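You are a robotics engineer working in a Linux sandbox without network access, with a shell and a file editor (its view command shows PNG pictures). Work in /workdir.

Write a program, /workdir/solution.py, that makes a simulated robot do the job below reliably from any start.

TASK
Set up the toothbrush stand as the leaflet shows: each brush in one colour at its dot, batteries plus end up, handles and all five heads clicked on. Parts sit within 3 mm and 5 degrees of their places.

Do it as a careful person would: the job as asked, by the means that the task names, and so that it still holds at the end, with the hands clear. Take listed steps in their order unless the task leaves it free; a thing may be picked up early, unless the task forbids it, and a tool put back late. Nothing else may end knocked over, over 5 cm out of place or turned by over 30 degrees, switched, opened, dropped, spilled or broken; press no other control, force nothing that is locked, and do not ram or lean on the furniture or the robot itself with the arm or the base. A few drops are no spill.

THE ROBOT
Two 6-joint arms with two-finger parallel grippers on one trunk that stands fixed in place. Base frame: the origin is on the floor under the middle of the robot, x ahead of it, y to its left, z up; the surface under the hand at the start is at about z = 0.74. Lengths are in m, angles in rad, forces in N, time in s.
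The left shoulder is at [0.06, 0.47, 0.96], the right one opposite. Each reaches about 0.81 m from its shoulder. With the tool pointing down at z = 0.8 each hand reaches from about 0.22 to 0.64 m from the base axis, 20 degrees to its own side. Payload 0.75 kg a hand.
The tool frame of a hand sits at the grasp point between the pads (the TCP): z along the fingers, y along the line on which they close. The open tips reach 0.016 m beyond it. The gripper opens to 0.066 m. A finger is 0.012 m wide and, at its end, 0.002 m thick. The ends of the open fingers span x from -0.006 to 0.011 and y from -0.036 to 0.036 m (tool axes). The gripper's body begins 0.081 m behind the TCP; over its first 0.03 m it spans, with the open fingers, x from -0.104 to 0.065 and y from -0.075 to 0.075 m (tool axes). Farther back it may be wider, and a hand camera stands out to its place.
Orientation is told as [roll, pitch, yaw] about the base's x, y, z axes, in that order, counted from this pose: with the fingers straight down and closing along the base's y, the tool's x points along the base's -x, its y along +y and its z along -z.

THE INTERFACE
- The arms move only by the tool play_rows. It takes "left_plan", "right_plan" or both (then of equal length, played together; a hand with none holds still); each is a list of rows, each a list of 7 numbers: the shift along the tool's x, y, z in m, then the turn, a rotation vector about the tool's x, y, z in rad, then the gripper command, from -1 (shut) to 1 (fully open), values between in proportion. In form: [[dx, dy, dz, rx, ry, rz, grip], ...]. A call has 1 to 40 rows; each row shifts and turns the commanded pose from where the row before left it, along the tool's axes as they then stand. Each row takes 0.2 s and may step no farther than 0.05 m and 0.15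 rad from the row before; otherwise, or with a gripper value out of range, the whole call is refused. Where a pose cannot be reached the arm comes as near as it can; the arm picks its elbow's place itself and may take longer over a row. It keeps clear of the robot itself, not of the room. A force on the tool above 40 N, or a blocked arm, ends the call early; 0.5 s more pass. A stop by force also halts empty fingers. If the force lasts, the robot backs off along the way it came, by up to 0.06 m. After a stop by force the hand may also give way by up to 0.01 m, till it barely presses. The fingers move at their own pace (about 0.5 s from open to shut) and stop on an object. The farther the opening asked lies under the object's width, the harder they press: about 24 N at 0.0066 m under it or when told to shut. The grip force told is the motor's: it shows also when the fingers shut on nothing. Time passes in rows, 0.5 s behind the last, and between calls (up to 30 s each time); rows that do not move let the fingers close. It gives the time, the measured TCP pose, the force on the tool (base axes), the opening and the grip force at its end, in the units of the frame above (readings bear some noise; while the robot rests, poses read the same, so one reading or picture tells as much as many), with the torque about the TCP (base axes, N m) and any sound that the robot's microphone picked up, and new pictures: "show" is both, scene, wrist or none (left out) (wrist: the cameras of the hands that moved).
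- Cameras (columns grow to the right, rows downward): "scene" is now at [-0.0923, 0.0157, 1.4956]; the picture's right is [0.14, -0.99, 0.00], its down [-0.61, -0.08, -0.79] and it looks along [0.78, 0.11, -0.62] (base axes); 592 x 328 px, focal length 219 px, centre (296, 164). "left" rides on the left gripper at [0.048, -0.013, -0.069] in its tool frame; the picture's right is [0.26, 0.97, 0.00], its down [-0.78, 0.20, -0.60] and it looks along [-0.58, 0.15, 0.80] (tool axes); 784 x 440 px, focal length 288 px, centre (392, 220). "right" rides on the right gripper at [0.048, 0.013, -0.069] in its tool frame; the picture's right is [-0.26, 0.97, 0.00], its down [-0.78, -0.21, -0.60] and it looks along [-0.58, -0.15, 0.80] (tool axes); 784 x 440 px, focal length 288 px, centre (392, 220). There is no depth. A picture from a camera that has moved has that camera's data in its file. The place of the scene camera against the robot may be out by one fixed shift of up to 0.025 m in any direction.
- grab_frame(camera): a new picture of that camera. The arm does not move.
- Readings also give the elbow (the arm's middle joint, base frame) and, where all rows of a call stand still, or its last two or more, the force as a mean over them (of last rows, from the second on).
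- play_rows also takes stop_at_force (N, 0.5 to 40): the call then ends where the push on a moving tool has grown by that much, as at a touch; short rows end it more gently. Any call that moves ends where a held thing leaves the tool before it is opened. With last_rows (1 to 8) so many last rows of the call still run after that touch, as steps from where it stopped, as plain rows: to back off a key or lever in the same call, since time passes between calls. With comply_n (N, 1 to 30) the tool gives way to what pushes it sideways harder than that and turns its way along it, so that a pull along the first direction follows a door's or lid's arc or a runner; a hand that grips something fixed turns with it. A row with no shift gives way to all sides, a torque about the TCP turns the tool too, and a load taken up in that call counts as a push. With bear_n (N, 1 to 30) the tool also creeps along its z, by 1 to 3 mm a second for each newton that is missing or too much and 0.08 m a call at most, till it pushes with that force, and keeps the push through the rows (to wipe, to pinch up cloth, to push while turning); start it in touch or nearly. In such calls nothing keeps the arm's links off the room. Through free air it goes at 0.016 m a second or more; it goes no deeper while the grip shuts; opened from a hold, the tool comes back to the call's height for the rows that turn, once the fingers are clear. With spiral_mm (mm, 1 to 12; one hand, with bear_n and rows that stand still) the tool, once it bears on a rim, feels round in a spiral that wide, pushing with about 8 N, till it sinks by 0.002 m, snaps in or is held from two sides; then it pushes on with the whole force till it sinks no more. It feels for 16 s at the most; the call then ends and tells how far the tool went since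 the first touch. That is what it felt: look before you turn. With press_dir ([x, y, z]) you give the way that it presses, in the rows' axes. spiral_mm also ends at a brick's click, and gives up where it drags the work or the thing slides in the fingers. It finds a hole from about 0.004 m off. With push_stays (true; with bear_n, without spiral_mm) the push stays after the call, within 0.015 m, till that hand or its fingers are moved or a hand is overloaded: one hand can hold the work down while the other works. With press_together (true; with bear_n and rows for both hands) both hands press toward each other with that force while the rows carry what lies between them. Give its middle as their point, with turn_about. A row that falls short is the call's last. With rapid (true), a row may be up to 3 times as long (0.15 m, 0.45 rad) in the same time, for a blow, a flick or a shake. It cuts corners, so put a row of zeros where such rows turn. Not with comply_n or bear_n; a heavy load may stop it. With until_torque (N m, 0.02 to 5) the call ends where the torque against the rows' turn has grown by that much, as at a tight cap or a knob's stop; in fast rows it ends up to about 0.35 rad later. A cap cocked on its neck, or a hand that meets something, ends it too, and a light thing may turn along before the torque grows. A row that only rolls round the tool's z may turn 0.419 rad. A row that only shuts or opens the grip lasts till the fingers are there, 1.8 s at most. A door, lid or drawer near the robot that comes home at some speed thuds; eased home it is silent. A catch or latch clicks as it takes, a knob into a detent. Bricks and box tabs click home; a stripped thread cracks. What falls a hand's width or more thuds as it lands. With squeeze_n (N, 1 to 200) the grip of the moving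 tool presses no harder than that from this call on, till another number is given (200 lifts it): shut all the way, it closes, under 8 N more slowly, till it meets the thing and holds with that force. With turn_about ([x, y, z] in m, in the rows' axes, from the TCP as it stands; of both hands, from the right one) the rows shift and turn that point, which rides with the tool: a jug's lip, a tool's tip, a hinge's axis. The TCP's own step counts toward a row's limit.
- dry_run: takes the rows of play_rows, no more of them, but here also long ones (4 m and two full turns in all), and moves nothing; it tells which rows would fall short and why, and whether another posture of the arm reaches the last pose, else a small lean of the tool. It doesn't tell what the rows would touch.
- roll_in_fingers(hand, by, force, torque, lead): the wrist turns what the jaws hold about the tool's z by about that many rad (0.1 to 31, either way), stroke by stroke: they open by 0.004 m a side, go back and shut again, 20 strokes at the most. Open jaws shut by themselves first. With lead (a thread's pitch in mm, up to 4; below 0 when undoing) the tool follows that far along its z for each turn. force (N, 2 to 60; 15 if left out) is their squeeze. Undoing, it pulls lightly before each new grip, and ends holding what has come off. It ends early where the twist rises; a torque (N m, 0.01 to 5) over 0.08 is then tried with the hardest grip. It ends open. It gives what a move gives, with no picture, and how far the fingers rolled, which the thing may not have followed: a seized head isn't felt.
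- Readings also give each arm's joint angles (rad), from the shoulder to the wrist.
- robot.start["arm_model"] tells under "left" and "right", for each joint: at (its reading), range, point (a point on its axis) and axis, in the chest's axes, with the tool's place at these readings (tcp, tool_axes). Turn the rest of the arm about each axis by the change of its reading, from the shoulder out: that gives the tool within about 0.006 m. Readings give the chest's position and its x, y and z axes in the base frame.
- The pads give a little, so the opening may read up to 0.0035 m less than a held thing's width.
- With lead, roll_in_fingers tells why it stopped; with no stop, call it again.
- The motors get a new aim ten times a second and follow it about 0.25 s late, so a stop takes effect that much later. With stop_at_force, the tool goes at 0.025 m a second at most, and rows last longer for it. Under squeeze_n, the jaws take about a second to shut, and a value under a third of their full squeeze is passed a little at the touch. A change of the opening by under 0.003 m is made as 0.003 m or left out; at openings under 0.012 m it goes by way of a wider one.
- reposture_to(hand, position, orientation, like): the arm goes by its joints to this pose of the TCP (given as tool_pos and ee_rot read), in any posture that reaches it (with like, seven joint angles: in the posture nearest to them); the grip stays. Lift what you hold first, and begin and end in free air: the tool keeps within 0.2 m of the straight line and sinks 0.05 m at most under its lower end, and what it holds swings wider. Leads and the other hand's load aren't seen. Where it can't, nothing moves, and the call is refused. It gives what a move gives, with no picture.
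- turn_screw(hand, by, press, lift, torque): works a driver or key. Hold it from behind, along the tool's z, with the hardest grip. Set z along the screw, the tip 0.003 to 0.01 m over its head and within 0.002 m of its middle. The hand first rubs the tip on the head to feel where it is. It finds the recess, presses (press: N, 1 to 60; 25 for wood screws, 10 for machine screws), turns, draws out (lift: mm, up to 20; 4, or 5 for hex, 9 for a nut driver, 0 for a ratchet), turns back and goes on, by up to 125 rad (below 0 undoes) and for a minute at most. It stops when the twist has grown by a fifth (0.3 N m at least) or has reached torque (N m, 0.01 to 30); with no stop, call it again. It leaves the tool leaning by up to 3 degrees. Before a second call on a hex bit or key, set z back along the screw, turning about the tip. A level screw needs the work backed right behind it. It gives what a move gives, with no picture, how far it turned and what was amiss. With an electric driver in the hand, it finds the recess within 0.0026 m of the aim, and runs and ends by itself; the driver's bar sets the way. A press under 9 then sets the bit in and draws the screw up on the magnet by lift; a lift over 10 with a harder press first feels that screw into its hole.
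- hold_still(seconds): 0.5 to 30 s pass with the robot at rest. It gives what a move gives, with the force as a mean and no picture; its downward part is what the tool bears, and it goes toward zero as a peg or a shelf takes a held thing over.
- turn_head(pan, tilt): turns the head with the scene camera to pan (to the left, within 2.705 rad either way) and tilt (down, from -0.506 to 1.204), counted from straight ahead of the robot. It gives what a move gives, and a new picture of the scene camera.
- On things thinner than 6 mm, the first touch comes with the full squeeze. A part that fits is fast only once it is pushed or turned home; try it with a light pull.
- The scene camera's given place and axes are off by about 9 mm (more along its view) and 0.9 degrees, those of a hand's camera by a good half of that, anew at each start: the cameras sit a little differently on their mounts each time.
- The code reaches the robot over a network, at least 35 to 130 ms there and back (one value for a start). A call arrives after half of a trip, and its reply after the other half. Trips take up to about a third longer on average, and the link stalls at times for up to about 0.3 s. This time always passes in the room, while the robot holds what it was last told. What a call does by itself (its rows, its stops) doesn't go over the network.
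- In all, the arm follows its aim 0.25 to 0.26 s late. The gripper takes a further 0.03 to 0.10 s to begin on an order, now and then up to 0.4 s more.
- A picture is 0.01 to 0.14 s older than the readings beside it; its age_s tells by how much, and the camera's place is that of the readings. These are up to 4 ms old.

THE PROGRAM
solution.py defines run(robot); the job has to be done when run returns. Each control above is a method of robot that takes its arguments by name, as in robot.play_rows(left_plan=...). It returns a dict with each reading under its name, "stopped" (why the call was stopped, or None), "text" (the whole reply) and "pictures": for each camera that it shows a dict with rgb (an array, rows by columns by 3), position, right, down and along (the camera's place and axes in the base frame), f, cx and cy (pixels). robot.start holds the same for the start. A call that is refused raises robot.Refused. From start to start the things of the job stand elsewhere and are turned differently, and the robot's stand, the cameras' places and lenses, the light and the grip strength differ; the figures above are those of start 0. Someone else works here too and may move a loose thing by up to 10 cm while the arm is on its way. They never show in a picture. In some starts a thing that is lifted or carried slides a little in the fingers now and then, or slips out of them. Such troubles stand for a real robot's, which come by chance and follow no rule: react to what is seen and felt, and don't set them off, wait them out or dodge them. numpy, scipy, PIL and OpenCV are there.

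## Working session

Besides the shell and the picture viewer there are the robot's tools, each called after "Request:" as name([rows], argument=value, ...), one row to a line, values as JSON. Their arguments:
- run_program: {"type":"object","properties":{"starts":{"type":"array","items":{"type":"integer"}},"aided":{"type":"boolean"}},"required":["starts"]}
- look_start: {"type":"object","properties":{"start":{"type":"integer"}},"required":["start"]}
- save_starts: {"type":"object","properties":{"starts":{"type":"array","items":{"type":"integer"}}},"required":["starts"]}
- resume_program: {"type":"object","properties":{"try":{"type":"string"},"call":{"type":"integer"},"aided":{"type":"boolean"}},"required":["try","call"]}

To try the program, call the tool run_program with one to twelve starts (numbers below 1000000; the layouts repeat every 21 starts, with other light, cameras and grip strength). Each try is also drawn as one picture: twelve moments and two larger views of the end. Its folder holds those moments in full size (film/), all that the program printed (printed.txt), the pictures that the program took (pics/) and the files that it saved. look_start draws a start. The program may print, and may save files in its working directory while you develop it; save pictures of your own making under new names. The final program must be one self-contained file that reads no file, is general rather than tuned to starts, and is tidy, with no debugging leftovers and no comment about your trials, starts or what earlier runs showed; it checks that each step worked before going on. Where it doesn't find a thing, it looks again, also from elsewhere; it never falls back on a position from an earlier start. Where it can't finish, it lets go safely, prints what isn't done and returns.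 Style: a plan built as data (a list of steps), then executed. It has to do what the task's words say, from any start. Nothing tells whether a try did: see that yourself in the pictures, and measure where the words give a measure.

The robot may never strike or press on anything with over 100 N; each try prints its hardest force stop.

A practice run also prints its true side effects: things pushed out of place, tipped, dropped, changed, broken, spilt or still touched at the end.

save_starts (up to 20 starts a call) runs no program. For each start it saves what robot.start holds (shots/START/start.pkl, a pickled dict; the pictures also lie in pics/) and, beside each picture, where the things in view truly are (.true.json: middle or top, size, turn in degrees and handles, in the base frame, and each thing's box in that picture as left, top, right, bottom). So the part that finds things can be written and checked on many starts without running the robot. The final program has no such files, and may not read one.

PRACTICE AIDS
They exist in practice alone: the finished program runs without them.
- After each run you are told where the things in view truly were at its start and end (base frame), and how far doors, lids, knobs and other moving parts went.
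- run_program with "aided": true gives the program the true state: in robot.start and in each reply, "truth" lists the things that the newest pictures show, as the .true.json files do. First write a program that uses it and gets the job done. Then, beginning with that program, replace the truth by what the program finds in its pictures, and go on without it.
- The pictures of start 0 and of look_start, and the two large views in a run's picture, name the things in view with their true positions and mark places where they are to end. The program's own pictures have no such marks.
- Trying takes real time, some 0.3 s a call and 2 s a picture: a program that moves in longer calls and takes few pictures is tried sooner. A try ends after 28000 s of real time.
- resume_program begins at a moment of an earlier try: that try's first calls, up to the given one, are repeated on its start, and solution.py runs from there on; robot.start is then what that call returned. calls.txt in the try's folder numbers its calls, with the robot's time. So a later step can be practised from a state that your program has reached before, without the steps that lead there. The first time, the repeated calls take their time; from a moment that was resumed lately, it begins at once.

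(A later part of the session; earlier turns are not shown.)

Request:
run_program(starts=[130,131,132,133,134,135,136,137,138,139,140,141])

```text
start 130: the program ran to its end; ended at 3171 s after 1604 calls; force stops 0; side effects: none; picture: runs/033_start130/film.png
truly, at the start (base frame, m): toothbrush stand middle [0.499, 0.173, 0.759], turned -174.0 degrees; blue battery case middle [0.537, 0.369, 0.762], turned 90.0 degrees; battery middle [0.654, 0.368, 0.765], turned -26.0 degrees; blue marker ring middle [0.371, -0.137, 0.764], turned 111.0 degrees; pink battery case middle [0.575, 0.319, 0.762], turned 17.0 degrees; battery middle [0.467, 0.323, 0.765], turned -81.0 degrees; pink marker ring middle [0.331, -0.033, 0.764], turned 111.0 degrees; green battery case middle [0.383, 0.423, 0.762], turned 15.0 degrees; battery middle [0.721, 0.309, 0.765], turned 79.0 degrees; green marker ring middle [0.351, -0.085, 0.764], turned 111.0 degrees; dust hood middle [0.484, -0.238, 0.782], turned -1.0 degrees; rinsing cup middle [0.611, -0.013, 0.781], turned 97.0 degrees; toothpaste tube middle [0.51, -0.103, 0.801], turned 36.0 degrees; blue brush handle middle [0.494, 0.541, 0.8], turned -55.0 degrees; pink brush handle middle [0.429, 0.632, 0.8], turned -55.0 degrees; green brush handle middle [0.462, 0.586, 0.8], turned -55.0 degrees
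truly, at the end (base frame, m): toothbrush stand middle [0.375, 0.117, 0.759], turned 146.0 degrees; blue battery case middle [0.457, 0.06, 0.772], turned -124.0 degrees; pink battery case middle [0.412, 0.091, 0.772], turned 169.0 degrees; green battery case middle [0.367, 0.123, 0.772], turned 163.0 degrees; dust hood middle [0.315, 0.156, 0.804], turned -34.0 degrees; rinsing cup middle [0.254, 0.199, 0.801], turned -84.0 degrees; toothpaste tube middle [0.505, 0.028, 0.817], turned 143.0 degrees; blue brush handle middle [0.457, 0.06, 0.84], turned 147.0 degrees; pink brush handle middle [0.412, 0.091, 0.84], turned 147.0 degrees; green brush handle middle [0.367, 0.123, 0.84], turned 147.0 degrees; brush head middle [0.458, 0.061, 0.912], turned 146.0 degrees; brush head middle [0.413, 0.093, 0.912], turned 146.0 degrees; brush head middle [0.367, 0.124, 0.912], turned 145.0 degrees; handle board middle [0.412, 0.553, 0.749], turned -53.0 degrees

start 131: the program ran to its end; ended at 2620 s after 1350 calls; force stops 0; side effects: none; picture: runs/033_start131/film.png
truly, at the start (base frame, m): toothbrush stand middle [0.561, -0.01, 0.759], turned -176.0 degrees; blue battery case middle [0.679, 0.233, 0.762], turned 114.0 degrees; battery middle [0.548, 0.556, 0.765], turned -41.0 degrees; blue marker ring middle [0.473, -0.372, 0.764], turned 86.0 degrees; pink battery case middle [0.453, 0.504, 0.762], turned -10.0 degrees; battery middle [0.558, 0.128, 0.765], turned -16.0 degrees; pink marker ring middle [0.482, -0.26, 0.764], turned 86.0 degrees; green battery case middle [0.431, 0.145, 0.762], turned 42.0 degrees; battery middle [0.541, 0.197, 0.765], turned -165.0 degrees; green marker ring middle [0.478, -0.316, 0.764], turned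 86.0 degrees; dust hood middle [0.651, -0.247, 0.782], turned -120.0 degrees; rinsing cup middle [0.508, -0.16, 0.781], turned -94.0 degrees; toothpaste tube middle [0.421, -0.134, 0.801], turned 151.0 degrees; blue brush handle middle [0.5, 0.286, 0.8], turned -75.0 degrees; pink brush handle middle [0.471, 0.394, 0.8], turned -75.0 degrees; green brush handle middle [0.485, 0.34, 0.8], turned -75.0 degrees
truly, at the end (base frame, m): toothbrush stand middle [0.399, -0.035, 0.759], turned -159.0 degrees; pink battery case middle [0.442, -0.018, 0.772], turned -179.0 degrees; green battery case middle [0.39, -0.038, 0.772], turned -132.0 degrees; dust hood middle [0.332, -0.06, 0.804], turned 21.0 degrees; rinsing cup middle [0.263, -0.086, 0.801], turned 91.0 degrees; toothpaste tube middle [0.547, 0.021, 0.817], turned -159.0 degrees; blue brush handle middle [0.493, 0.001, 0.84], turned -160.0 degrees; pink brush handle middle [0.442, -0.018, 0.84], turned -158.0 degrees; green brush handle middle [0.39, -0.038, 0.84], turned -160.0 degrees; brush head middle [0.39, -0.037, 0.913], turned -159.0 degrees; brush head middle [0.441, -0.017, 0.912], turned -159.0 degrees; brush head middle [0.492, 0.003, 0.912], turned -159.0 degrees; handle board middle [0.431, 0.325, 0.749], turned -76.0 degrees; peg board middle [0.504, -0.318, 0.752], turned -96.0 degrees

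start 132: the program ran to its end; ended at 2612 s after 1456 calls; force stops 0; side effects: none; picture: runs/033_start132/film.png
truly, at the start (base frame, m): toothbrush stand middle [0.509, -0.055, 0.759], turned 168.0 degrees; blue battery case middle [0.426, 0.277, 0.762], turned 30.0 degrees; blue marker ring middle [0.434, -0.336, 0.764], turned 101.0 degrees; pink battery case middle [0.433, 0.417, 0.762], turned 156.0 degrees; battery middle [0.601, 0.081, 0.765], turned 170.0 degrees; pink marker ring middle [0.413, -0.226, 0.764], turned 101.0 degrees; green battery case middle [0.502, 0.211, 0.762], turned -23.0 degrees; battery middle [0.519, 0.072, 0.765], turned 119.0 degrees; green marker ring middle [0.423, -0.281, 0.764], turned 101.0 degrees; dust hood middle [0.645, -0.371, 0.782], turned -5.0 degrees; rinsing cup middle [0.695, -0.234, 0.781], turned 174.0 degrees; toothpaste tube middle [0.622, -0.261, 0.801], turned -105.0 degrees; blue brush handle middle [0.63, 0.313, 0.8], turned -98.0 degrees; pink brush handle middle [0.645, 0.424, 0.8], turned -98.0 degrees; green brush handle middle [0.638, 0.368, 0.8], turned -98.0 degrees; brush head middle [0.462, -0.193, 0.788], turned -79.0 degrees
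truly, at the end (base frame, m): toothbrush stand middle [0.409, -0.069, 0.759], turned 165.0 degrees; blue battery case middle [0.506, -0.095, 0.772], turned -110.0 degrees; pink battery case middle [0.453, -0.081, 0.772], turned 33.0 degrees; green battery case middle [0.4, -0.067, 0.772], turned -165.0 degrees; dust hood middle [0.339, -0.05, 0.804], turned -15.0 degrees; rinsing cup middle [0.268, -0.032, 0.801], turned -65.0 degrees; toothpaste tube middle [0.561, -0.109, 0.817], turned 163.0 degrees; blue brush handle middle [0.506, -0.095, 0.84], turned 163.0 degrees; pink brush handle middle [0.453, -0.081, 0.84], turned 165.0 degrees; green brush handle middle [0.4, -0.067, 0.84], turned 165.0 degrees; brush head middle [0.4, -0.066, 0.912], turned 166.0 degrees; brush head middle [0.453, -0.08, 0.912], turned 166.0 degrees; brush head middle [0.506, -0.094, 0.912], turned 165.0 degrees; peg board middle [0.45, -0.278, 0.752], turned -79.0 degrees; handle board middle [0.581, 0.376, 0.749], turned -98.0 degrees

start 133: the program ran to its end; ended at 2293 s after 1209 calls; force stops 0; side effects: none; picture: runs/033_start133/film.png
truly, at the start (base frame, m): toothbrush stand middle [0.563, 0.098, 0.759], turned 179.0 degrees; blue battery case middle [0.674, 0.247, 0.762], turned 105.0 degrees; battery middle [0.48, 0.533, 0.765], turned -81.0 degrees; pink battery case middle [0.61, 0.23, 0.762], turned 56.0 degrees; battery middle [0.626, 0.42, 0.765], turned 149.0 degrees; green battery case middle [0.488, 0.188, 0.762], turned 9.0 degrees; battery middle [0.566, 0.549, 0.765], turned 86.0 degrees; green marker ring middle [0.469, -0.32, 0.764], turned 115.0 degrees; dust hood middle [0.686, -0.307, 0.782], turned -159.0 degrees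; rinsing cup middle [0.689, -0.124, 0.781], turned -83.0 degrees; toothpaste tube middle [0.526, -0.007, 0.801], turned -69.0 degrees; blue brush handle middle [0.559, 0.338, 0.8], turned -76.0 degrees; pink brush handle middle [0.533, 0.447, 0.8], turned -76.0 degrees; green brush handle middle [0.546, 0.392, 0.8], turned -76.0 degrees; brush head middle [0.484, -0.225, 0.788], turned -65.0 degrees; brush head middle [0.501, -0.261, 0.788], turned -65.0 degrees
truly, at the end (base frame, m): toothbrush stand middle [0.399, 0.029, 0.759], turned -161.0 degrees; blue battery case middle [0.493, 0.063, 0.772], turned 29.0 degrees; pink battery case middle [0.441, 0.045, 0.772], turned -39.0 degrees; green battery case middle [0.39, 0.026, 0.772], turned -149.0 degrees; green marker ring middle [0.39, 0.027, 0.872], turned 51.0 degrees; dust hood middle [0.331, 0.005, 0.804], turned 20.0 degrees; rinsing cup middle [0.261, -0.019, 0.801], turned -18.0 degrees; toothpaste tube middle [0.548, 0.081, 0.817], turned -163.0 degrees; blue brush handle middle [0.493, 0.063, 0.84], turned -161.0 degrees; pink brush handle middle [0.441, 0.045, 0.84], turned -159.0 degrees; green brush handle middle [0.39, 0.026, 0.84], turned -159.0 degrees; brush head middle [0.389, 0.028, 0.912], turned -160.0 degrees; brush head middle [0.441, 0.046, 0.912], turned -161.0 degrees; brush head middle [0.493, 0.064, 0.912], turned -160.0 degrees; handle board middle [0.488, 0.379, 0.749], turned -77.0 degrees; peg board middle [0.487, -0.308, 0.752], turned -67.0 degrees

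start 134: the program ran to its end; ended at 4655 s after 2652 calls; force stops 0; side effects: none; picture: runs/033_start134/film.png
truly, at the start (base frame, m): toothbrush stand middle [0.491, 0.064, 0.759], turned -3.0 degrees; blue battery case middle [0.573, 0.57, 0.762], turned 96.0 degrees; battery middle [0.332, 0.197, 0.765], turned 51.0 degrees; blue marker ring middle [0.453, -0.311, 0.764], turned 125.0 degrees; pink battery case middle [0.676, 0.351, 0.762], turned -120.0 degrees; battery middle [0.373, 0.515, 0.765], turned -153.0 degrees; pink marker ring middle [0.388, -0.22, 0.764], turned 125.0 degrees; green battery case middle [0.701, 0.26, 0.762], turned -179.0 degrees; battery middle [0.689, 0.406, 0.765], turned -116.0 degrees; green marker ring middle [0.42, -0.266, 0.764], turned 125.0 degrees; dust hood middle [0.633, -0.278, 0.782], turned -121.0 degrees; rinsing cup middle [0.411, -0.079, 0.781], turned -2.0 degrees; toothpaste tube middle [0.597, -0.065, 0.801], turned 19.0 degrees; blue brush handle middle [0.6, 0.318, 0.8], turned -75.0 degrees; pink brush handle middle [0.57, 0.426, 0.8], turned -75.0 degrees; green brush handle middle [0.585, 0.372, 0.8], turned -75.0 degrees
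truly, at the end (base frame, m): toothbrush stand middle [0.415, 0.071, 0.759], turned 0.0 degrees; green battery case middle [0.548, -0.052, 0.753], turned -14.0 degrees; dust hood middle [0.488, 0.071, 0.804], turned 0.0 degrees; rinsing cup middle [0.561, 0.07, 0.801], turned 23.0 degrees; toothpaste tube middle [0.258, 0.072, 0.817], turned 0.0 degrees; blue brush handle middle [0.315, 0.071, 0.84], turned 2.0 degrees; pink brush handle middle [0.37, 0.071, 0.84], turned 2.0 degrees; green brush handle middle [0.532, -0.118, 0.753], turned 166.0 degrees; brush head middle [0.315, 0.07, 0.912], turned -1.0 degrees; brush head middle [0.235, -0.101, 0.776], turned 101.0 degrees; brush head middle [0.37, 0.069, 0.912], turned 0.0 degrees; handle board middle [0.529, 0.357, 0.749], turned -74.0 degrees; peg board middle [0.445, -0.249, 0.752], turned -53.0 degrees
Not done: head at the green socket: the head did not go in

start 135: the program ran to its end; ended at 2826 s after 1560 calls; force stops 0; side effects: none; picture: runs/033_start135/film.png
truly, at the start (base frame, m): toothbrush stand middle [0.449, 0.206, 0.759], turned -146.0 degrees; blue battery case middle [0.67, 0.622, 0.762], turned -133.0 degrees; battery middle [0.429, 0.694, 0.765], turned -136.0 degrees; blue marker ring middle [0.521, -0.194, 0.764], turned 96.0 degrees; pink battery case middle [0.649, 0.416, 0.762], turned -50.0 degrees; battery middle [0.689, 0.477, 0.765], turned 155.0 degrees; pink marker ring middle [0.51, -0.083, 0.764], turned 96.0 degrees; green battery case middle [0.395, 0.45, 0.762], turned -46.0 degrees; battery middle [0.666, 0.206, 0.765], turned -161.0 degrees; green marker ring middle [0.515, -0.138, 0.764], turned 96.0 degrees; dust hood middle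 [0.314, -0.118, 0.782], turned 109.0 degrees; rinsing cup middle [0.699, -0.059, 0.781], turned -164.0 degrees; toothpaste tube middle [0.437, -0.014, 0.801], turned 99.0 degrees; blue brush handle middle [0.587, 0.471, 0.8], turned -88.0 degrees; pink brush handle middle [0.583, 0.583, 0.8], turned -88.0 degrees; green brush handle middle [0.585, 0.527, 0.8], turned -88.0 degrees
truly, at the end (base frame, m): toothbrush stand middle [0.356, 0.002, 0.759], turned -125.0 degrees; pink battery case middle [0.382, 0.04, 0.772], turned -164.0 degrees; pink marker ring middle [0.382, 0.04, 0.872], turned 146.0 degrees; green battery case middle [0.35, -0.006, 0.772], turned -161.0 degrees; dust hood middle [0.314, -0.056, 0.804], turned 55.0 degrees; rinsing cup middle [0.272, -0.118, 0.801], turned 76.0 degrees; toothpaste tube middle [0.447, 0.131, 0.817], turned -126.0 degrees; blue brush handle middle [0.414, 0.084, 0.84], turned -126.0 degrees; pink brush handle middle [0.382, 0.04, 0.84], turned -123.0 degrees; green brush handle middle [0.35, -0.006, 0.84], turned -125.0 degrees; brush head middle [0.349, -0.005, 0.912], turned -125.0 degrees; brush head middle [0.381, 0.04, 0.912], turned -124.0 degrees; brush head middle [0.412, 0.085, 0.912], turned -125.0 degrees; handle board middle [0.527, 0.525, 0.749], turned -88.0 degrees
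Not done: the head was not seen in its place

start 136: the program ran to its end; ended at 2427 s after 1268 calls; force stops 0; side effects: none; picture: runs/033_start136/film.png
truly, at the start (base frame, m): toothbrush stand middle [0.574, 0.013, 0.759], turned 132.0 degrees; blue battery case middle [0.683, 0.349, 0.762], turned 164.0 degrees; battery middle [0.428, 0.44, 0.765], turned 48.0 degrees; blue marker ring middle [0.307, -0.323, 0.764], turned 61.0 degrees; pink battery case middle [0.693, 0.271, 0.762], turned -146.0 degrees; battery middle [0.272, 0.118, 0.765], turned 122.0 degrees; pink marker ring middle [0.362, -0.225, 0.764], turned 61.0 degrees; green battery case middle [0.708, 0.219, 0.762], turned 49.0 degrees; battery middle [0.506, 0.46, 0.765], turned -72.0 degrees; green marker ring middle [0.335, -0.274, 0.764], turned 61.0 degrees; dust hood middle [0.684, -0.245, 0.782], turned 157.0 degrees; rinsing cup middle [0.576, -0.343, 0.781], turned 90.0 degrees; toothpaste tube middle [0.584, -0.223, 0.801], turned 116.0 degrees; blue brush handle middle [0.593, 0.236, 0.8], turned -91.0 degrees; pink brush handle middle [0.594, 0.348, 0.8], turned -91.0 degrees; green brush handle middle [0.594, 0.292, 0.8], turned -91.0 degrees
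truly, at the end (base frame, m): toothbrush stand middle [0.415, -0.059, 0.759], turned 147.0 degrees; blue battery case middle [0.5, -0.113, 0.772], turned 171.0 degrees; pink battery case middle [0.453, -0.083, 0.772], turned 160.0 degrees; pink marker ring middle [0.454, -0.083, 0.872], turned 81.0 degrees; green battery case middle [0.407, -0.053, 0.772], turned -10.0 degrees; green marker ring middle [0.407, -0.054, 0.872], turned -34.0 degrees; dust hood middle [0.355, -0.02, 0.804], turned 148.0 degrees; rinsing cup middle [0.292, 0.02, 0.801], turned -112.0 degrees; toothpaste tube middle [0.547, -0.143, 0.817], turned 146.0 degrees; blue brush handle middle [0.5, -0.113, 0.84], turned 144.0 degrees; pink brush handle middle [0.453, -0.083, 0.84], turned 148.0 degrees; green brush handle middle [0.407, -0.053, 0.84], turned 147.0 degrees; brush head middle [0.408, -0.052, 0.912], turned 148.0 degrees; brush head middle [0.454, -0.082, 0.912], turned 148.0 degrees; brush head middle [0.501, -0.111, 0.912], turned 148.0 degrees; peg board middle [0.359, -0.285, 0.752], turned -119.0 degrees

start 137: the program ran to its end; ended at 2146 s after 1142 calls; force stops 0; side effects: none; picture: runs/033_start137/film.png
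truly, at the start (base frame, m): toothbrush stand middle [0.408, -0.005, 0.759], turned -128.0 degrees; blue battery case middle [0.426, 0.327, 0.762], turned 10.0 degrees; battery middle [0.59, 0.171, 0.765], turned -175.0 degrees; blue marker ring middle [0.393, -0.358, 0.764], turned 90.0 degrees; pink battery case middle [0.654, 0.172, 0.762], turned 133.0 degrees; battery middle [0.653, 0.064, 0.765], turned 36.0 degrees; pink marker ring middle [0.393, -0.246, 0.764], turned 90.0 degrees; green battery case middle [0.421, 0.283, 0.762], turned -91.0 degrees; battery middle [0.716, 0.217, 0.765], turned 52.0 degrees; green marker ring middle [0.393, -0.302, 0.764], turned 90.0 degrees; dust hood middle [0.587, -0.286, 0.782], turned 108.0 degrees; rinsing cup middle [0.638, 0.004, 0.781], turned 95.0 degrees; toothpaste tube middle [0.66, -0.21, 0.801], turned -22.0 degrees; blue brush handle middle [0.633, 0.282, 0.8], turned -73.0 degrees; pink brush handle middle [0.601, 0.39, 0.8], turned -73.0 degrees; green brush handle middle [0.617, 0.336, 0.8], turned -73.0 degrees
truly, at the end (base frame, m): toothbrush stand middle [0.408, -0.005, 0.759], turned -128.0 degrees; pink battery case middle [0.435, 0.031, 0.772], turned 41.0 degrees; pink marker ring middle [0.436, 0.031, 0.872], turned -165.0 degrees; green battery case middle [0.402, -0.013, 0.772], turned 143.0 degrees; dust hood middle [0.363, -0.061, 0.804], turned -128.0 degrees; rinsing cup middle [0.318, -0.12, 0.801], turned 134.0 degrees; toothpaste tube middle [0.504, 0.12, 0.817], turned -128.0 degrees; blue brush handle middle [0.469, 0.074, 0.84], turned -127.0 degrees; pink brush handle middle [0.435, 0.031, 0.84], turned -128.0 degrees; green brush handle middle [0.402, -0.013, 0.84],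 turned -127.0 degrees; brush head middle [0.401, -0.012, 0.912], turned -126.0 degrees; brush head middle [0.434, 0.032, 0.912], turned -128.0 degrees; brush head middle [0.468, 0.075, 0.912], turned -127.0 degrees; peg board middle [0.418, -0.303, 0.752], turned -89.0 degrees; handle board middle [0.56, 0.318, 0.749], turned -73.0 degrees

start 138: the program ran to its end; ended at 2497 s after 1309 calls; force stops 0; side effects: none; picture: runs/033_start138/film.png
truly, at the start (base frame, m): toothbrush stand middle [0.489, -0.046, 0.759], turned 176.0 degrees; blue battery case middle [0.555, 0.276, 0.762], turned 172.0 degrees; battery middle [0.281, 0.088, 0.765], turned -14.0 degrees; blue marker ring middle [0.384, -0.367, 0.764], turned 68.0 degrees; pink battery case middle [0.381, 0.144, 0.762], turned -53.0 degrees; battery middle [0.662, 0.141, 0.765], turned 179.0 degrees; pink marker ring middle [0.427, -0.264, 0.764], turned 68.0 degrees; green battery case middle [0.662, 0.293, 0.762], turned 162.0 degrees; battery middle [0.393, 0.239, 0.765], turned 76.0 degrees; green marker ring middle [0.406, -0.315, 0.764], turned 68.0 degrees; dust hood middle [0.584, -0.396, 0.782], turned 72.0 degrees; rinsing cup middle [0.792, -0.273, 0.781], turned 51.0 degrees; toothpaste tube middle [0.695, -0.167, 0.801], turned -176.0 degrees; blue brush handle middle [0.598, 0.324, 0.8], turned -85.0 degrees; pink brush handle middle [0.588, 0.436, 0.8], turned -85.0 degrees; green brush handle middle [0.593, 0.38, 0.8], turned -85.0 degrees
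truly, at the end (base frame, m): toothbrush stand middle [0.395, -0.039, 0.759], turned 169.0 degrees; dust hood middle [0.324, -0.025, 0.804], turned 170.0 degrees; rinsing cup middle [0.252, -0.012, 0.801], turned 145.0 degrees; toothpaste tube middle [0.549, -0.068, 0.817], turned 168.0 degrees; blue brush handle middle [0.493, -0.057, 0.84], turned 169.0 degrees; pink brush handle middle [0.439, -0.047, 0.84], turned 170.0 degrees; green brush handle middle [0.385, -0.037, 0.84], turned 169.0 degrees; brush head middle [0.385, -0.035, 0.912], turned 169.0 degrees; brush head middle [0.439, -0.045, 0.912], turned 169.0 degrees; brush head middle [0.493, -0.056, 0.912], turned 168.0 degrees; peg board middle [0.429, -0.325, 0.752], turned -114.0 degrees; handle board middle [0.534, 0.376, 0.749], turned -84.0 degrees

start 139: the program ran to its end; ended at 2494 s after 1277 calls; force stops 0; side effects: none; picture: runs/033_start139/film.png
truly, at the start (base frame, m): toothbrush stand middle [0.522, 0.109, 0.759], turned -4.0 degrees; blue battery case middle [0.718, 0.239, 0.762], turned -1.0 degrees; battery middle [0.595, 0.25, 0.765], turned 149.0 degrees; pink battery case middle [0.666, 0.416, 0.762], turned -49.0 degrees; battery middle [0.621, 0.29, 0.765], turned -92.0 degrees; pink marker ring middle [0.546, -0.124, 0.764], turned 120.0 degrees; green battery case middle [0.419, 0.287, 0.762], turned 165.0 degrees; battery middle [0.301, 0.266, 0.765], turned 74.0 degrees; dust hood middle [0.467, -0.419, 0.782], turned -17.0 degrees; rinsing cup middle [0.365, -0.101, 0.781], turned -29.0 degrees; toothpaste tube middle [0.436, -0.18, 0.801], turned 66.0 degrees; blue brush handle middle [0.589, 0.393, 0.8], turned -92.0 degrees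; pink brush handle middle [0.592, 0.505, 0.8], turned -92.0 degrees; green brush handle middle [0.591, 0.449, 0.8], turned -92.0 degrees; brush head middle [0.581, -0.076, 0.788], turned -60.0 degrees; brush head middle [0.601, -0.11, 0.788], turned -60.0 degrees
truly, at the end (base frame, m): toothbrush stand middle [0.407, 0.04, 0.759], turned 10.0 degrees; dust hood middle [0.477, 0.052, 0.804], turned 10.0 degrees; rinsing cup middle [0.55, 0.065, 0.801], turned 12.0 degrees; toothpaste tube middle [0.252, 0.012, 0.817], turned 10.0 degrees; blue brush handle middle [0.308, 0.023, 0.84], turned 7.0 degrees; pink brush handle middle [0.362, 0.032, 0.84], turned 12.0 degrees; green brush handle middle [0.417, 0.042, 0.84], turned 9.0 degrees; brush head middle [0.417, 0.04, 0.912], turned 10.0 degrees; brush head middle [0.362, 0.031, 0.912], turned 9.0 degrees; brush head middle [0.308, 0.021, 0.912], turned 9.0 degrees; handle board middle [0.531, 0.45, 0.749], turned -92.0 degrees

start 140: the program ran to its end; ended at 2058 s after 1139 calls; force stops 0; side effects: none; picture: runs/033_start140/film.png
truly, at the start (base frame, m): toothbrush stand middle [0.534, 0.036, 0.759], turned -93.0 degrees; blue battery case middle [0.443, 0.222, 0.762], turned -152.0 degrees; battery middle [0.624, 0.221, 0.765], turned -109.0 degrees; blue marker ring middle [0.419, -0.42, 0.764], turned 106.0 degrees; pink battery case middle [0.458, 0.463, 0.762], turned -56.0 degrees; battery middle [0.439, 0.125, 0.765], turned 97.0 degrees; pink marker ring middle [0.388, -0.312, 0.764], turned 106.0 degrees; green battery case middle [0.423, 0.313, 0.762], turned -27.0 degrees; battery middle [0.642, 0.179, 0.765], turned -94.0 degrees; green marker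 ring middle [0.404, -0.366, 0.764], turned 106.0 degrees; dust hood middle [0.497, -0.202, 0.782], turned 100.0 degrees; rinsing cup middle [0.724, -0.466, 0.781], turned 79.0 degrees; toothpaste tube middle [0.344, 0.027, 0.801], turned -8.0 degrees; blue brush handle middle [0.599, 0.288, 0.8], turned -88.0 degrees; pink brush handle middle [0.595, 0.399, 0.8], turned -88.0 degrees; green brush handle middle [0.597, 0.343, 0.8], turned -88.0 degrees
truly, at the end (base frame, m): toothbrush stand middle [0.397, -0.021, 0.759], turned -125.0 degrees; pink battery case middle [0.423, 0.016, 0.772], turned 177.0 degrees; pink marker ring middle [0.423, 0.016, 0.872], turned 168.0 degrees; green battery case middle [0.391, -0.029, 0.772], turned -170.0 degrees; dust hood middle [0.355, -0.079, 0.804], turned -125.0 degrees; rinsing cup middle [0.312, -0.14, 0.801], turned -179.0 degrees; toothpaste tube middle [0.488, 0.108, 0.817], turned -125.0 degrees; blue brush handle middle [0.454, 0.061, 0.84], turned -124.0 degrees; pink brush handle middle [0.423, 0.016, 0.84], turned -125.0 degrees; green brush handle middle [0.391, -0.029, 0.84], turned -125.0 degrees; brush head middle [0.39, -0.028, 0.912], turned -125.0 degrees; brush head middle [0.422, 0.017, 0.912], turned -125.0 degrees; brush head middle [0.453, 0.062, 0.912], turned -125.0 degrees; peg board middle [0.427, -0.36, 0.752], turned -73.0 degrees; handle board middle [0.536, 0.341, 0.749], turned -88.0 degrees

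start 141: the program ran to its end; ended at 3091 s after 1618 calls; force stops 0; side effects: none; picture: runs/033_start141/film.png
truly, at the start (base frame, m): toothbrush stand middle [0.41, 0.133, 0.759], turned 119.0 degrees; blue battery case middle [0.725, 0.258, 0.762], turned -78.0 degrees; battery middle [0.284, 0.363, 0.765], turned -84.0 degrees; blue marker ring middle [0.445, -0.277, 0.764], turned 127.0 degrees; pink battery case middle [0.689, 0.204, 0.762], turned 60.0 degrees; battery middle [0.591, 0.207, 0.765], turned -136.0 degrees; pink marker ring middle [0.378, -0.187, 0.764], turned 127.0 degrees; green battery case middle [0.589, 0.306, 0.762], turned 162.0 degrees; battery middle [0.639, 0.233, 0.765], turned -171.0 degrees; green marker ring middle [0.411, -0.232, 0.764], turned 127.0 degrees; dust hood middle [0.595, -0.303, 0.782], turned -141.0 degrees; rinsing cup middle [0.612, 0.141, 0.781], turned -3.0 degrees; toothpaste tube middle [0.617, -0.139, 0.801], turned -63.0 degrees; blue brush handle middle [0.633, 0.415, 0.8], turned -94.0 degrees; pink brush handle middle [0.642, 0.527, 0.8], turned -94.0 degrees; green brush handle middle [0.637, 0.471, 0.8], turned -94.0 degrees
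truly, at the end (base frame, m): toothbrush stand middle [0.426, 0.041, 0.759], turned 126.0 degrees; blue battery case middle [0.485, -0.04, 0.772], turned -106.0 degrees; pink battery case middle [0.453, 0.005, 0.772], turned 54.0 degrees; green battery case middle [0.421, 0.049, 0.772], turned -79.0 degrees; green marker ring middle [0.421, 0.049, 0.872], turned 104.0 degrees; dust hood middle [0.384, 0.1, 0.804], turned -53.0 degrees; rinsing cup middle [0.341, 0.159, 0.801], turned -109.0 degrees; toothpaste tube middle [0.518, -0.086, 0.817], turned 125.0 degrees; blue brush handle middle [0.485, -0.04, 0.84], turned 123.0 degrees; pink brush handle middle [0.453, 0.005, 0.84], turned 127.0 degrees; green brush handle middle [0.421, 0.049, 0.84], turned 127.0 degrees; brush head middle [0.486, -0.039, 0.912], turned 125.0 degrees; brush head middle [0.454, 0.006, 0.912], turned 126.0 degrees; brush head middle [0.422, 0.05, 0.912], turned 127.0 degrees; handle board middle [0.578, 0.474, 0.749], turned -95.0 degrees
```

```bash
cd /workdir && for s in 130 131 132 133 134 135 136 137 138 139 140 141; do echo -n "$s: "; ls runs/033_start$s | tr '\n' ' '; echo; done; head -5 runs/033_start134/calls.txt; cat runs/033_start134/printed.txt; cat runs/033_start135/printed.txt
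```

```text
130: calls.txt film film.png pics printed.txt solution.py 
131: calls.txt film film.png pics printed.txt solution.py 
132: calls.txt film film.png pics printed.txt solution.py 
133: calls.txt film film.png pics printed.txt solution.py 
134: calls.txt film film.png pics printed.txt solution.py 
135: calls.txt film film.png pics printed.txt solution.py 
136: calls.txt film film.png pics printed.txt solution.py 
137: calls.txt film film.png pics printed.txt solution.py 
138: calls.txt film film.png pics printed.txt solution.py 
139: calls.txt film film.png pics printed.txt solution.py 
140: calls.txt film film.png pics printed.txt solution.py 
141: calls.txt film film.png pics printed.txt solution.py 
1 2.3 s reposture_to
2 4.6 s reposture_to
3 5.9 s turn_head
4 9.5 s play_rows
5 10.5 s play_rows
Not done: head at the green socket: the head did not go in
Not done: the head was not seen in its place
```

View /workdir/runs/033_start134/film.png

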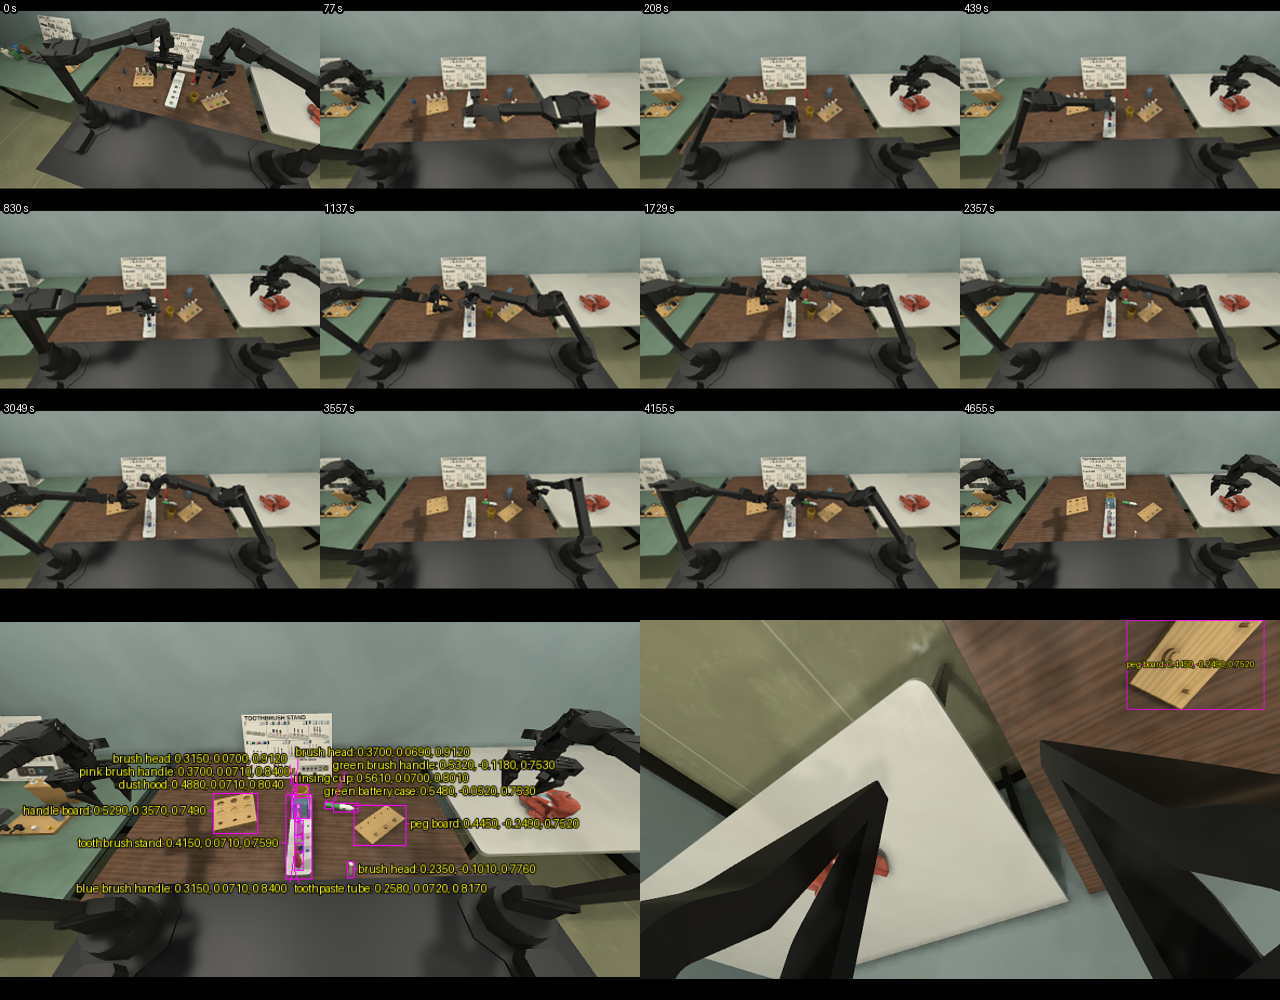

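View /workdir/runs/033_start135/film.png

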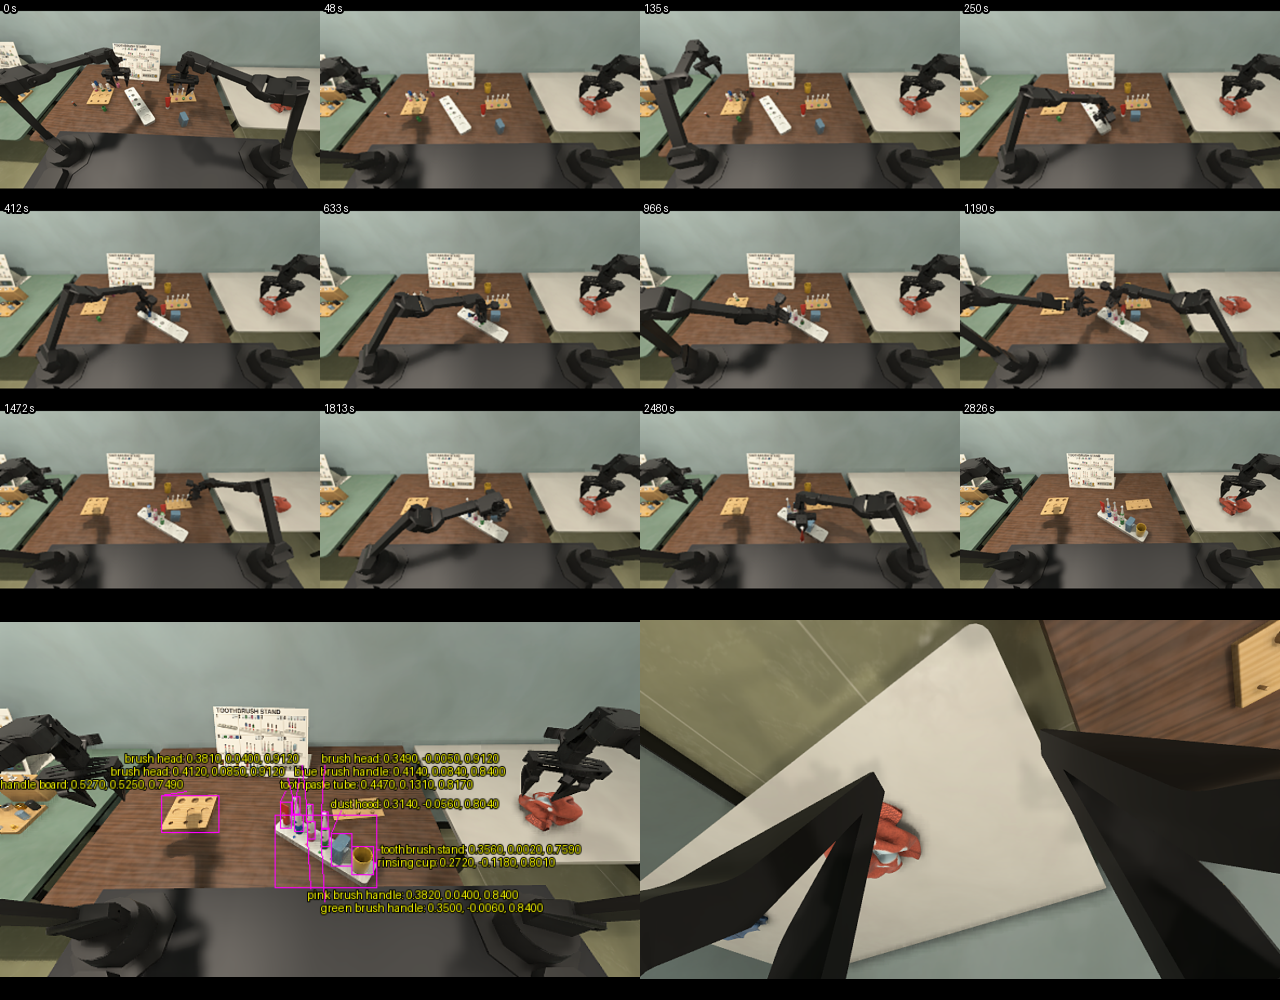

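```bash
cd /workdir && for s in 130 131 132 133 134 135 136 137 138 139 140 141; do echo "$s: $(grep -ci 'snap\|click' runs/033_start$s/calls.txt) thud $(grep -ci 'thud' runs/033_start$s/calls.txt) pics $(ls runs/033_start$s/pics | wc -l)"; done; grep -v "play_rows$\|grab_frame$\|turn_head$\|reposture_to$\|dry_run$\|hold_still$" runs/033_start134/calls.txt | cut -c1-200 | head -60; echo; grep -v "play_rows$\|grab_frame$\|turn_head$\|reposture_to$\|dry_run$\|hold_still$" runs/033_start135/calls.txt | cut -c1-200 | head -40
```

```text
130: 0 thud 0 pics 900
131: 0 thud 0 pics 774
132: 0 thud 0 pics 844
133: 0 thud 0 pics 700
134: 0 thud 0 pics 1776
135: 0 thud 0 pics 904
136: 0 thud 0 pics 708
137: 0 thud 0 pics 646
138: 0 thud 0 pics 738
139: 0 thud 0 pics 718
140: 0 thud 0 pics 662
141: 0 thud 0 pics 952
```

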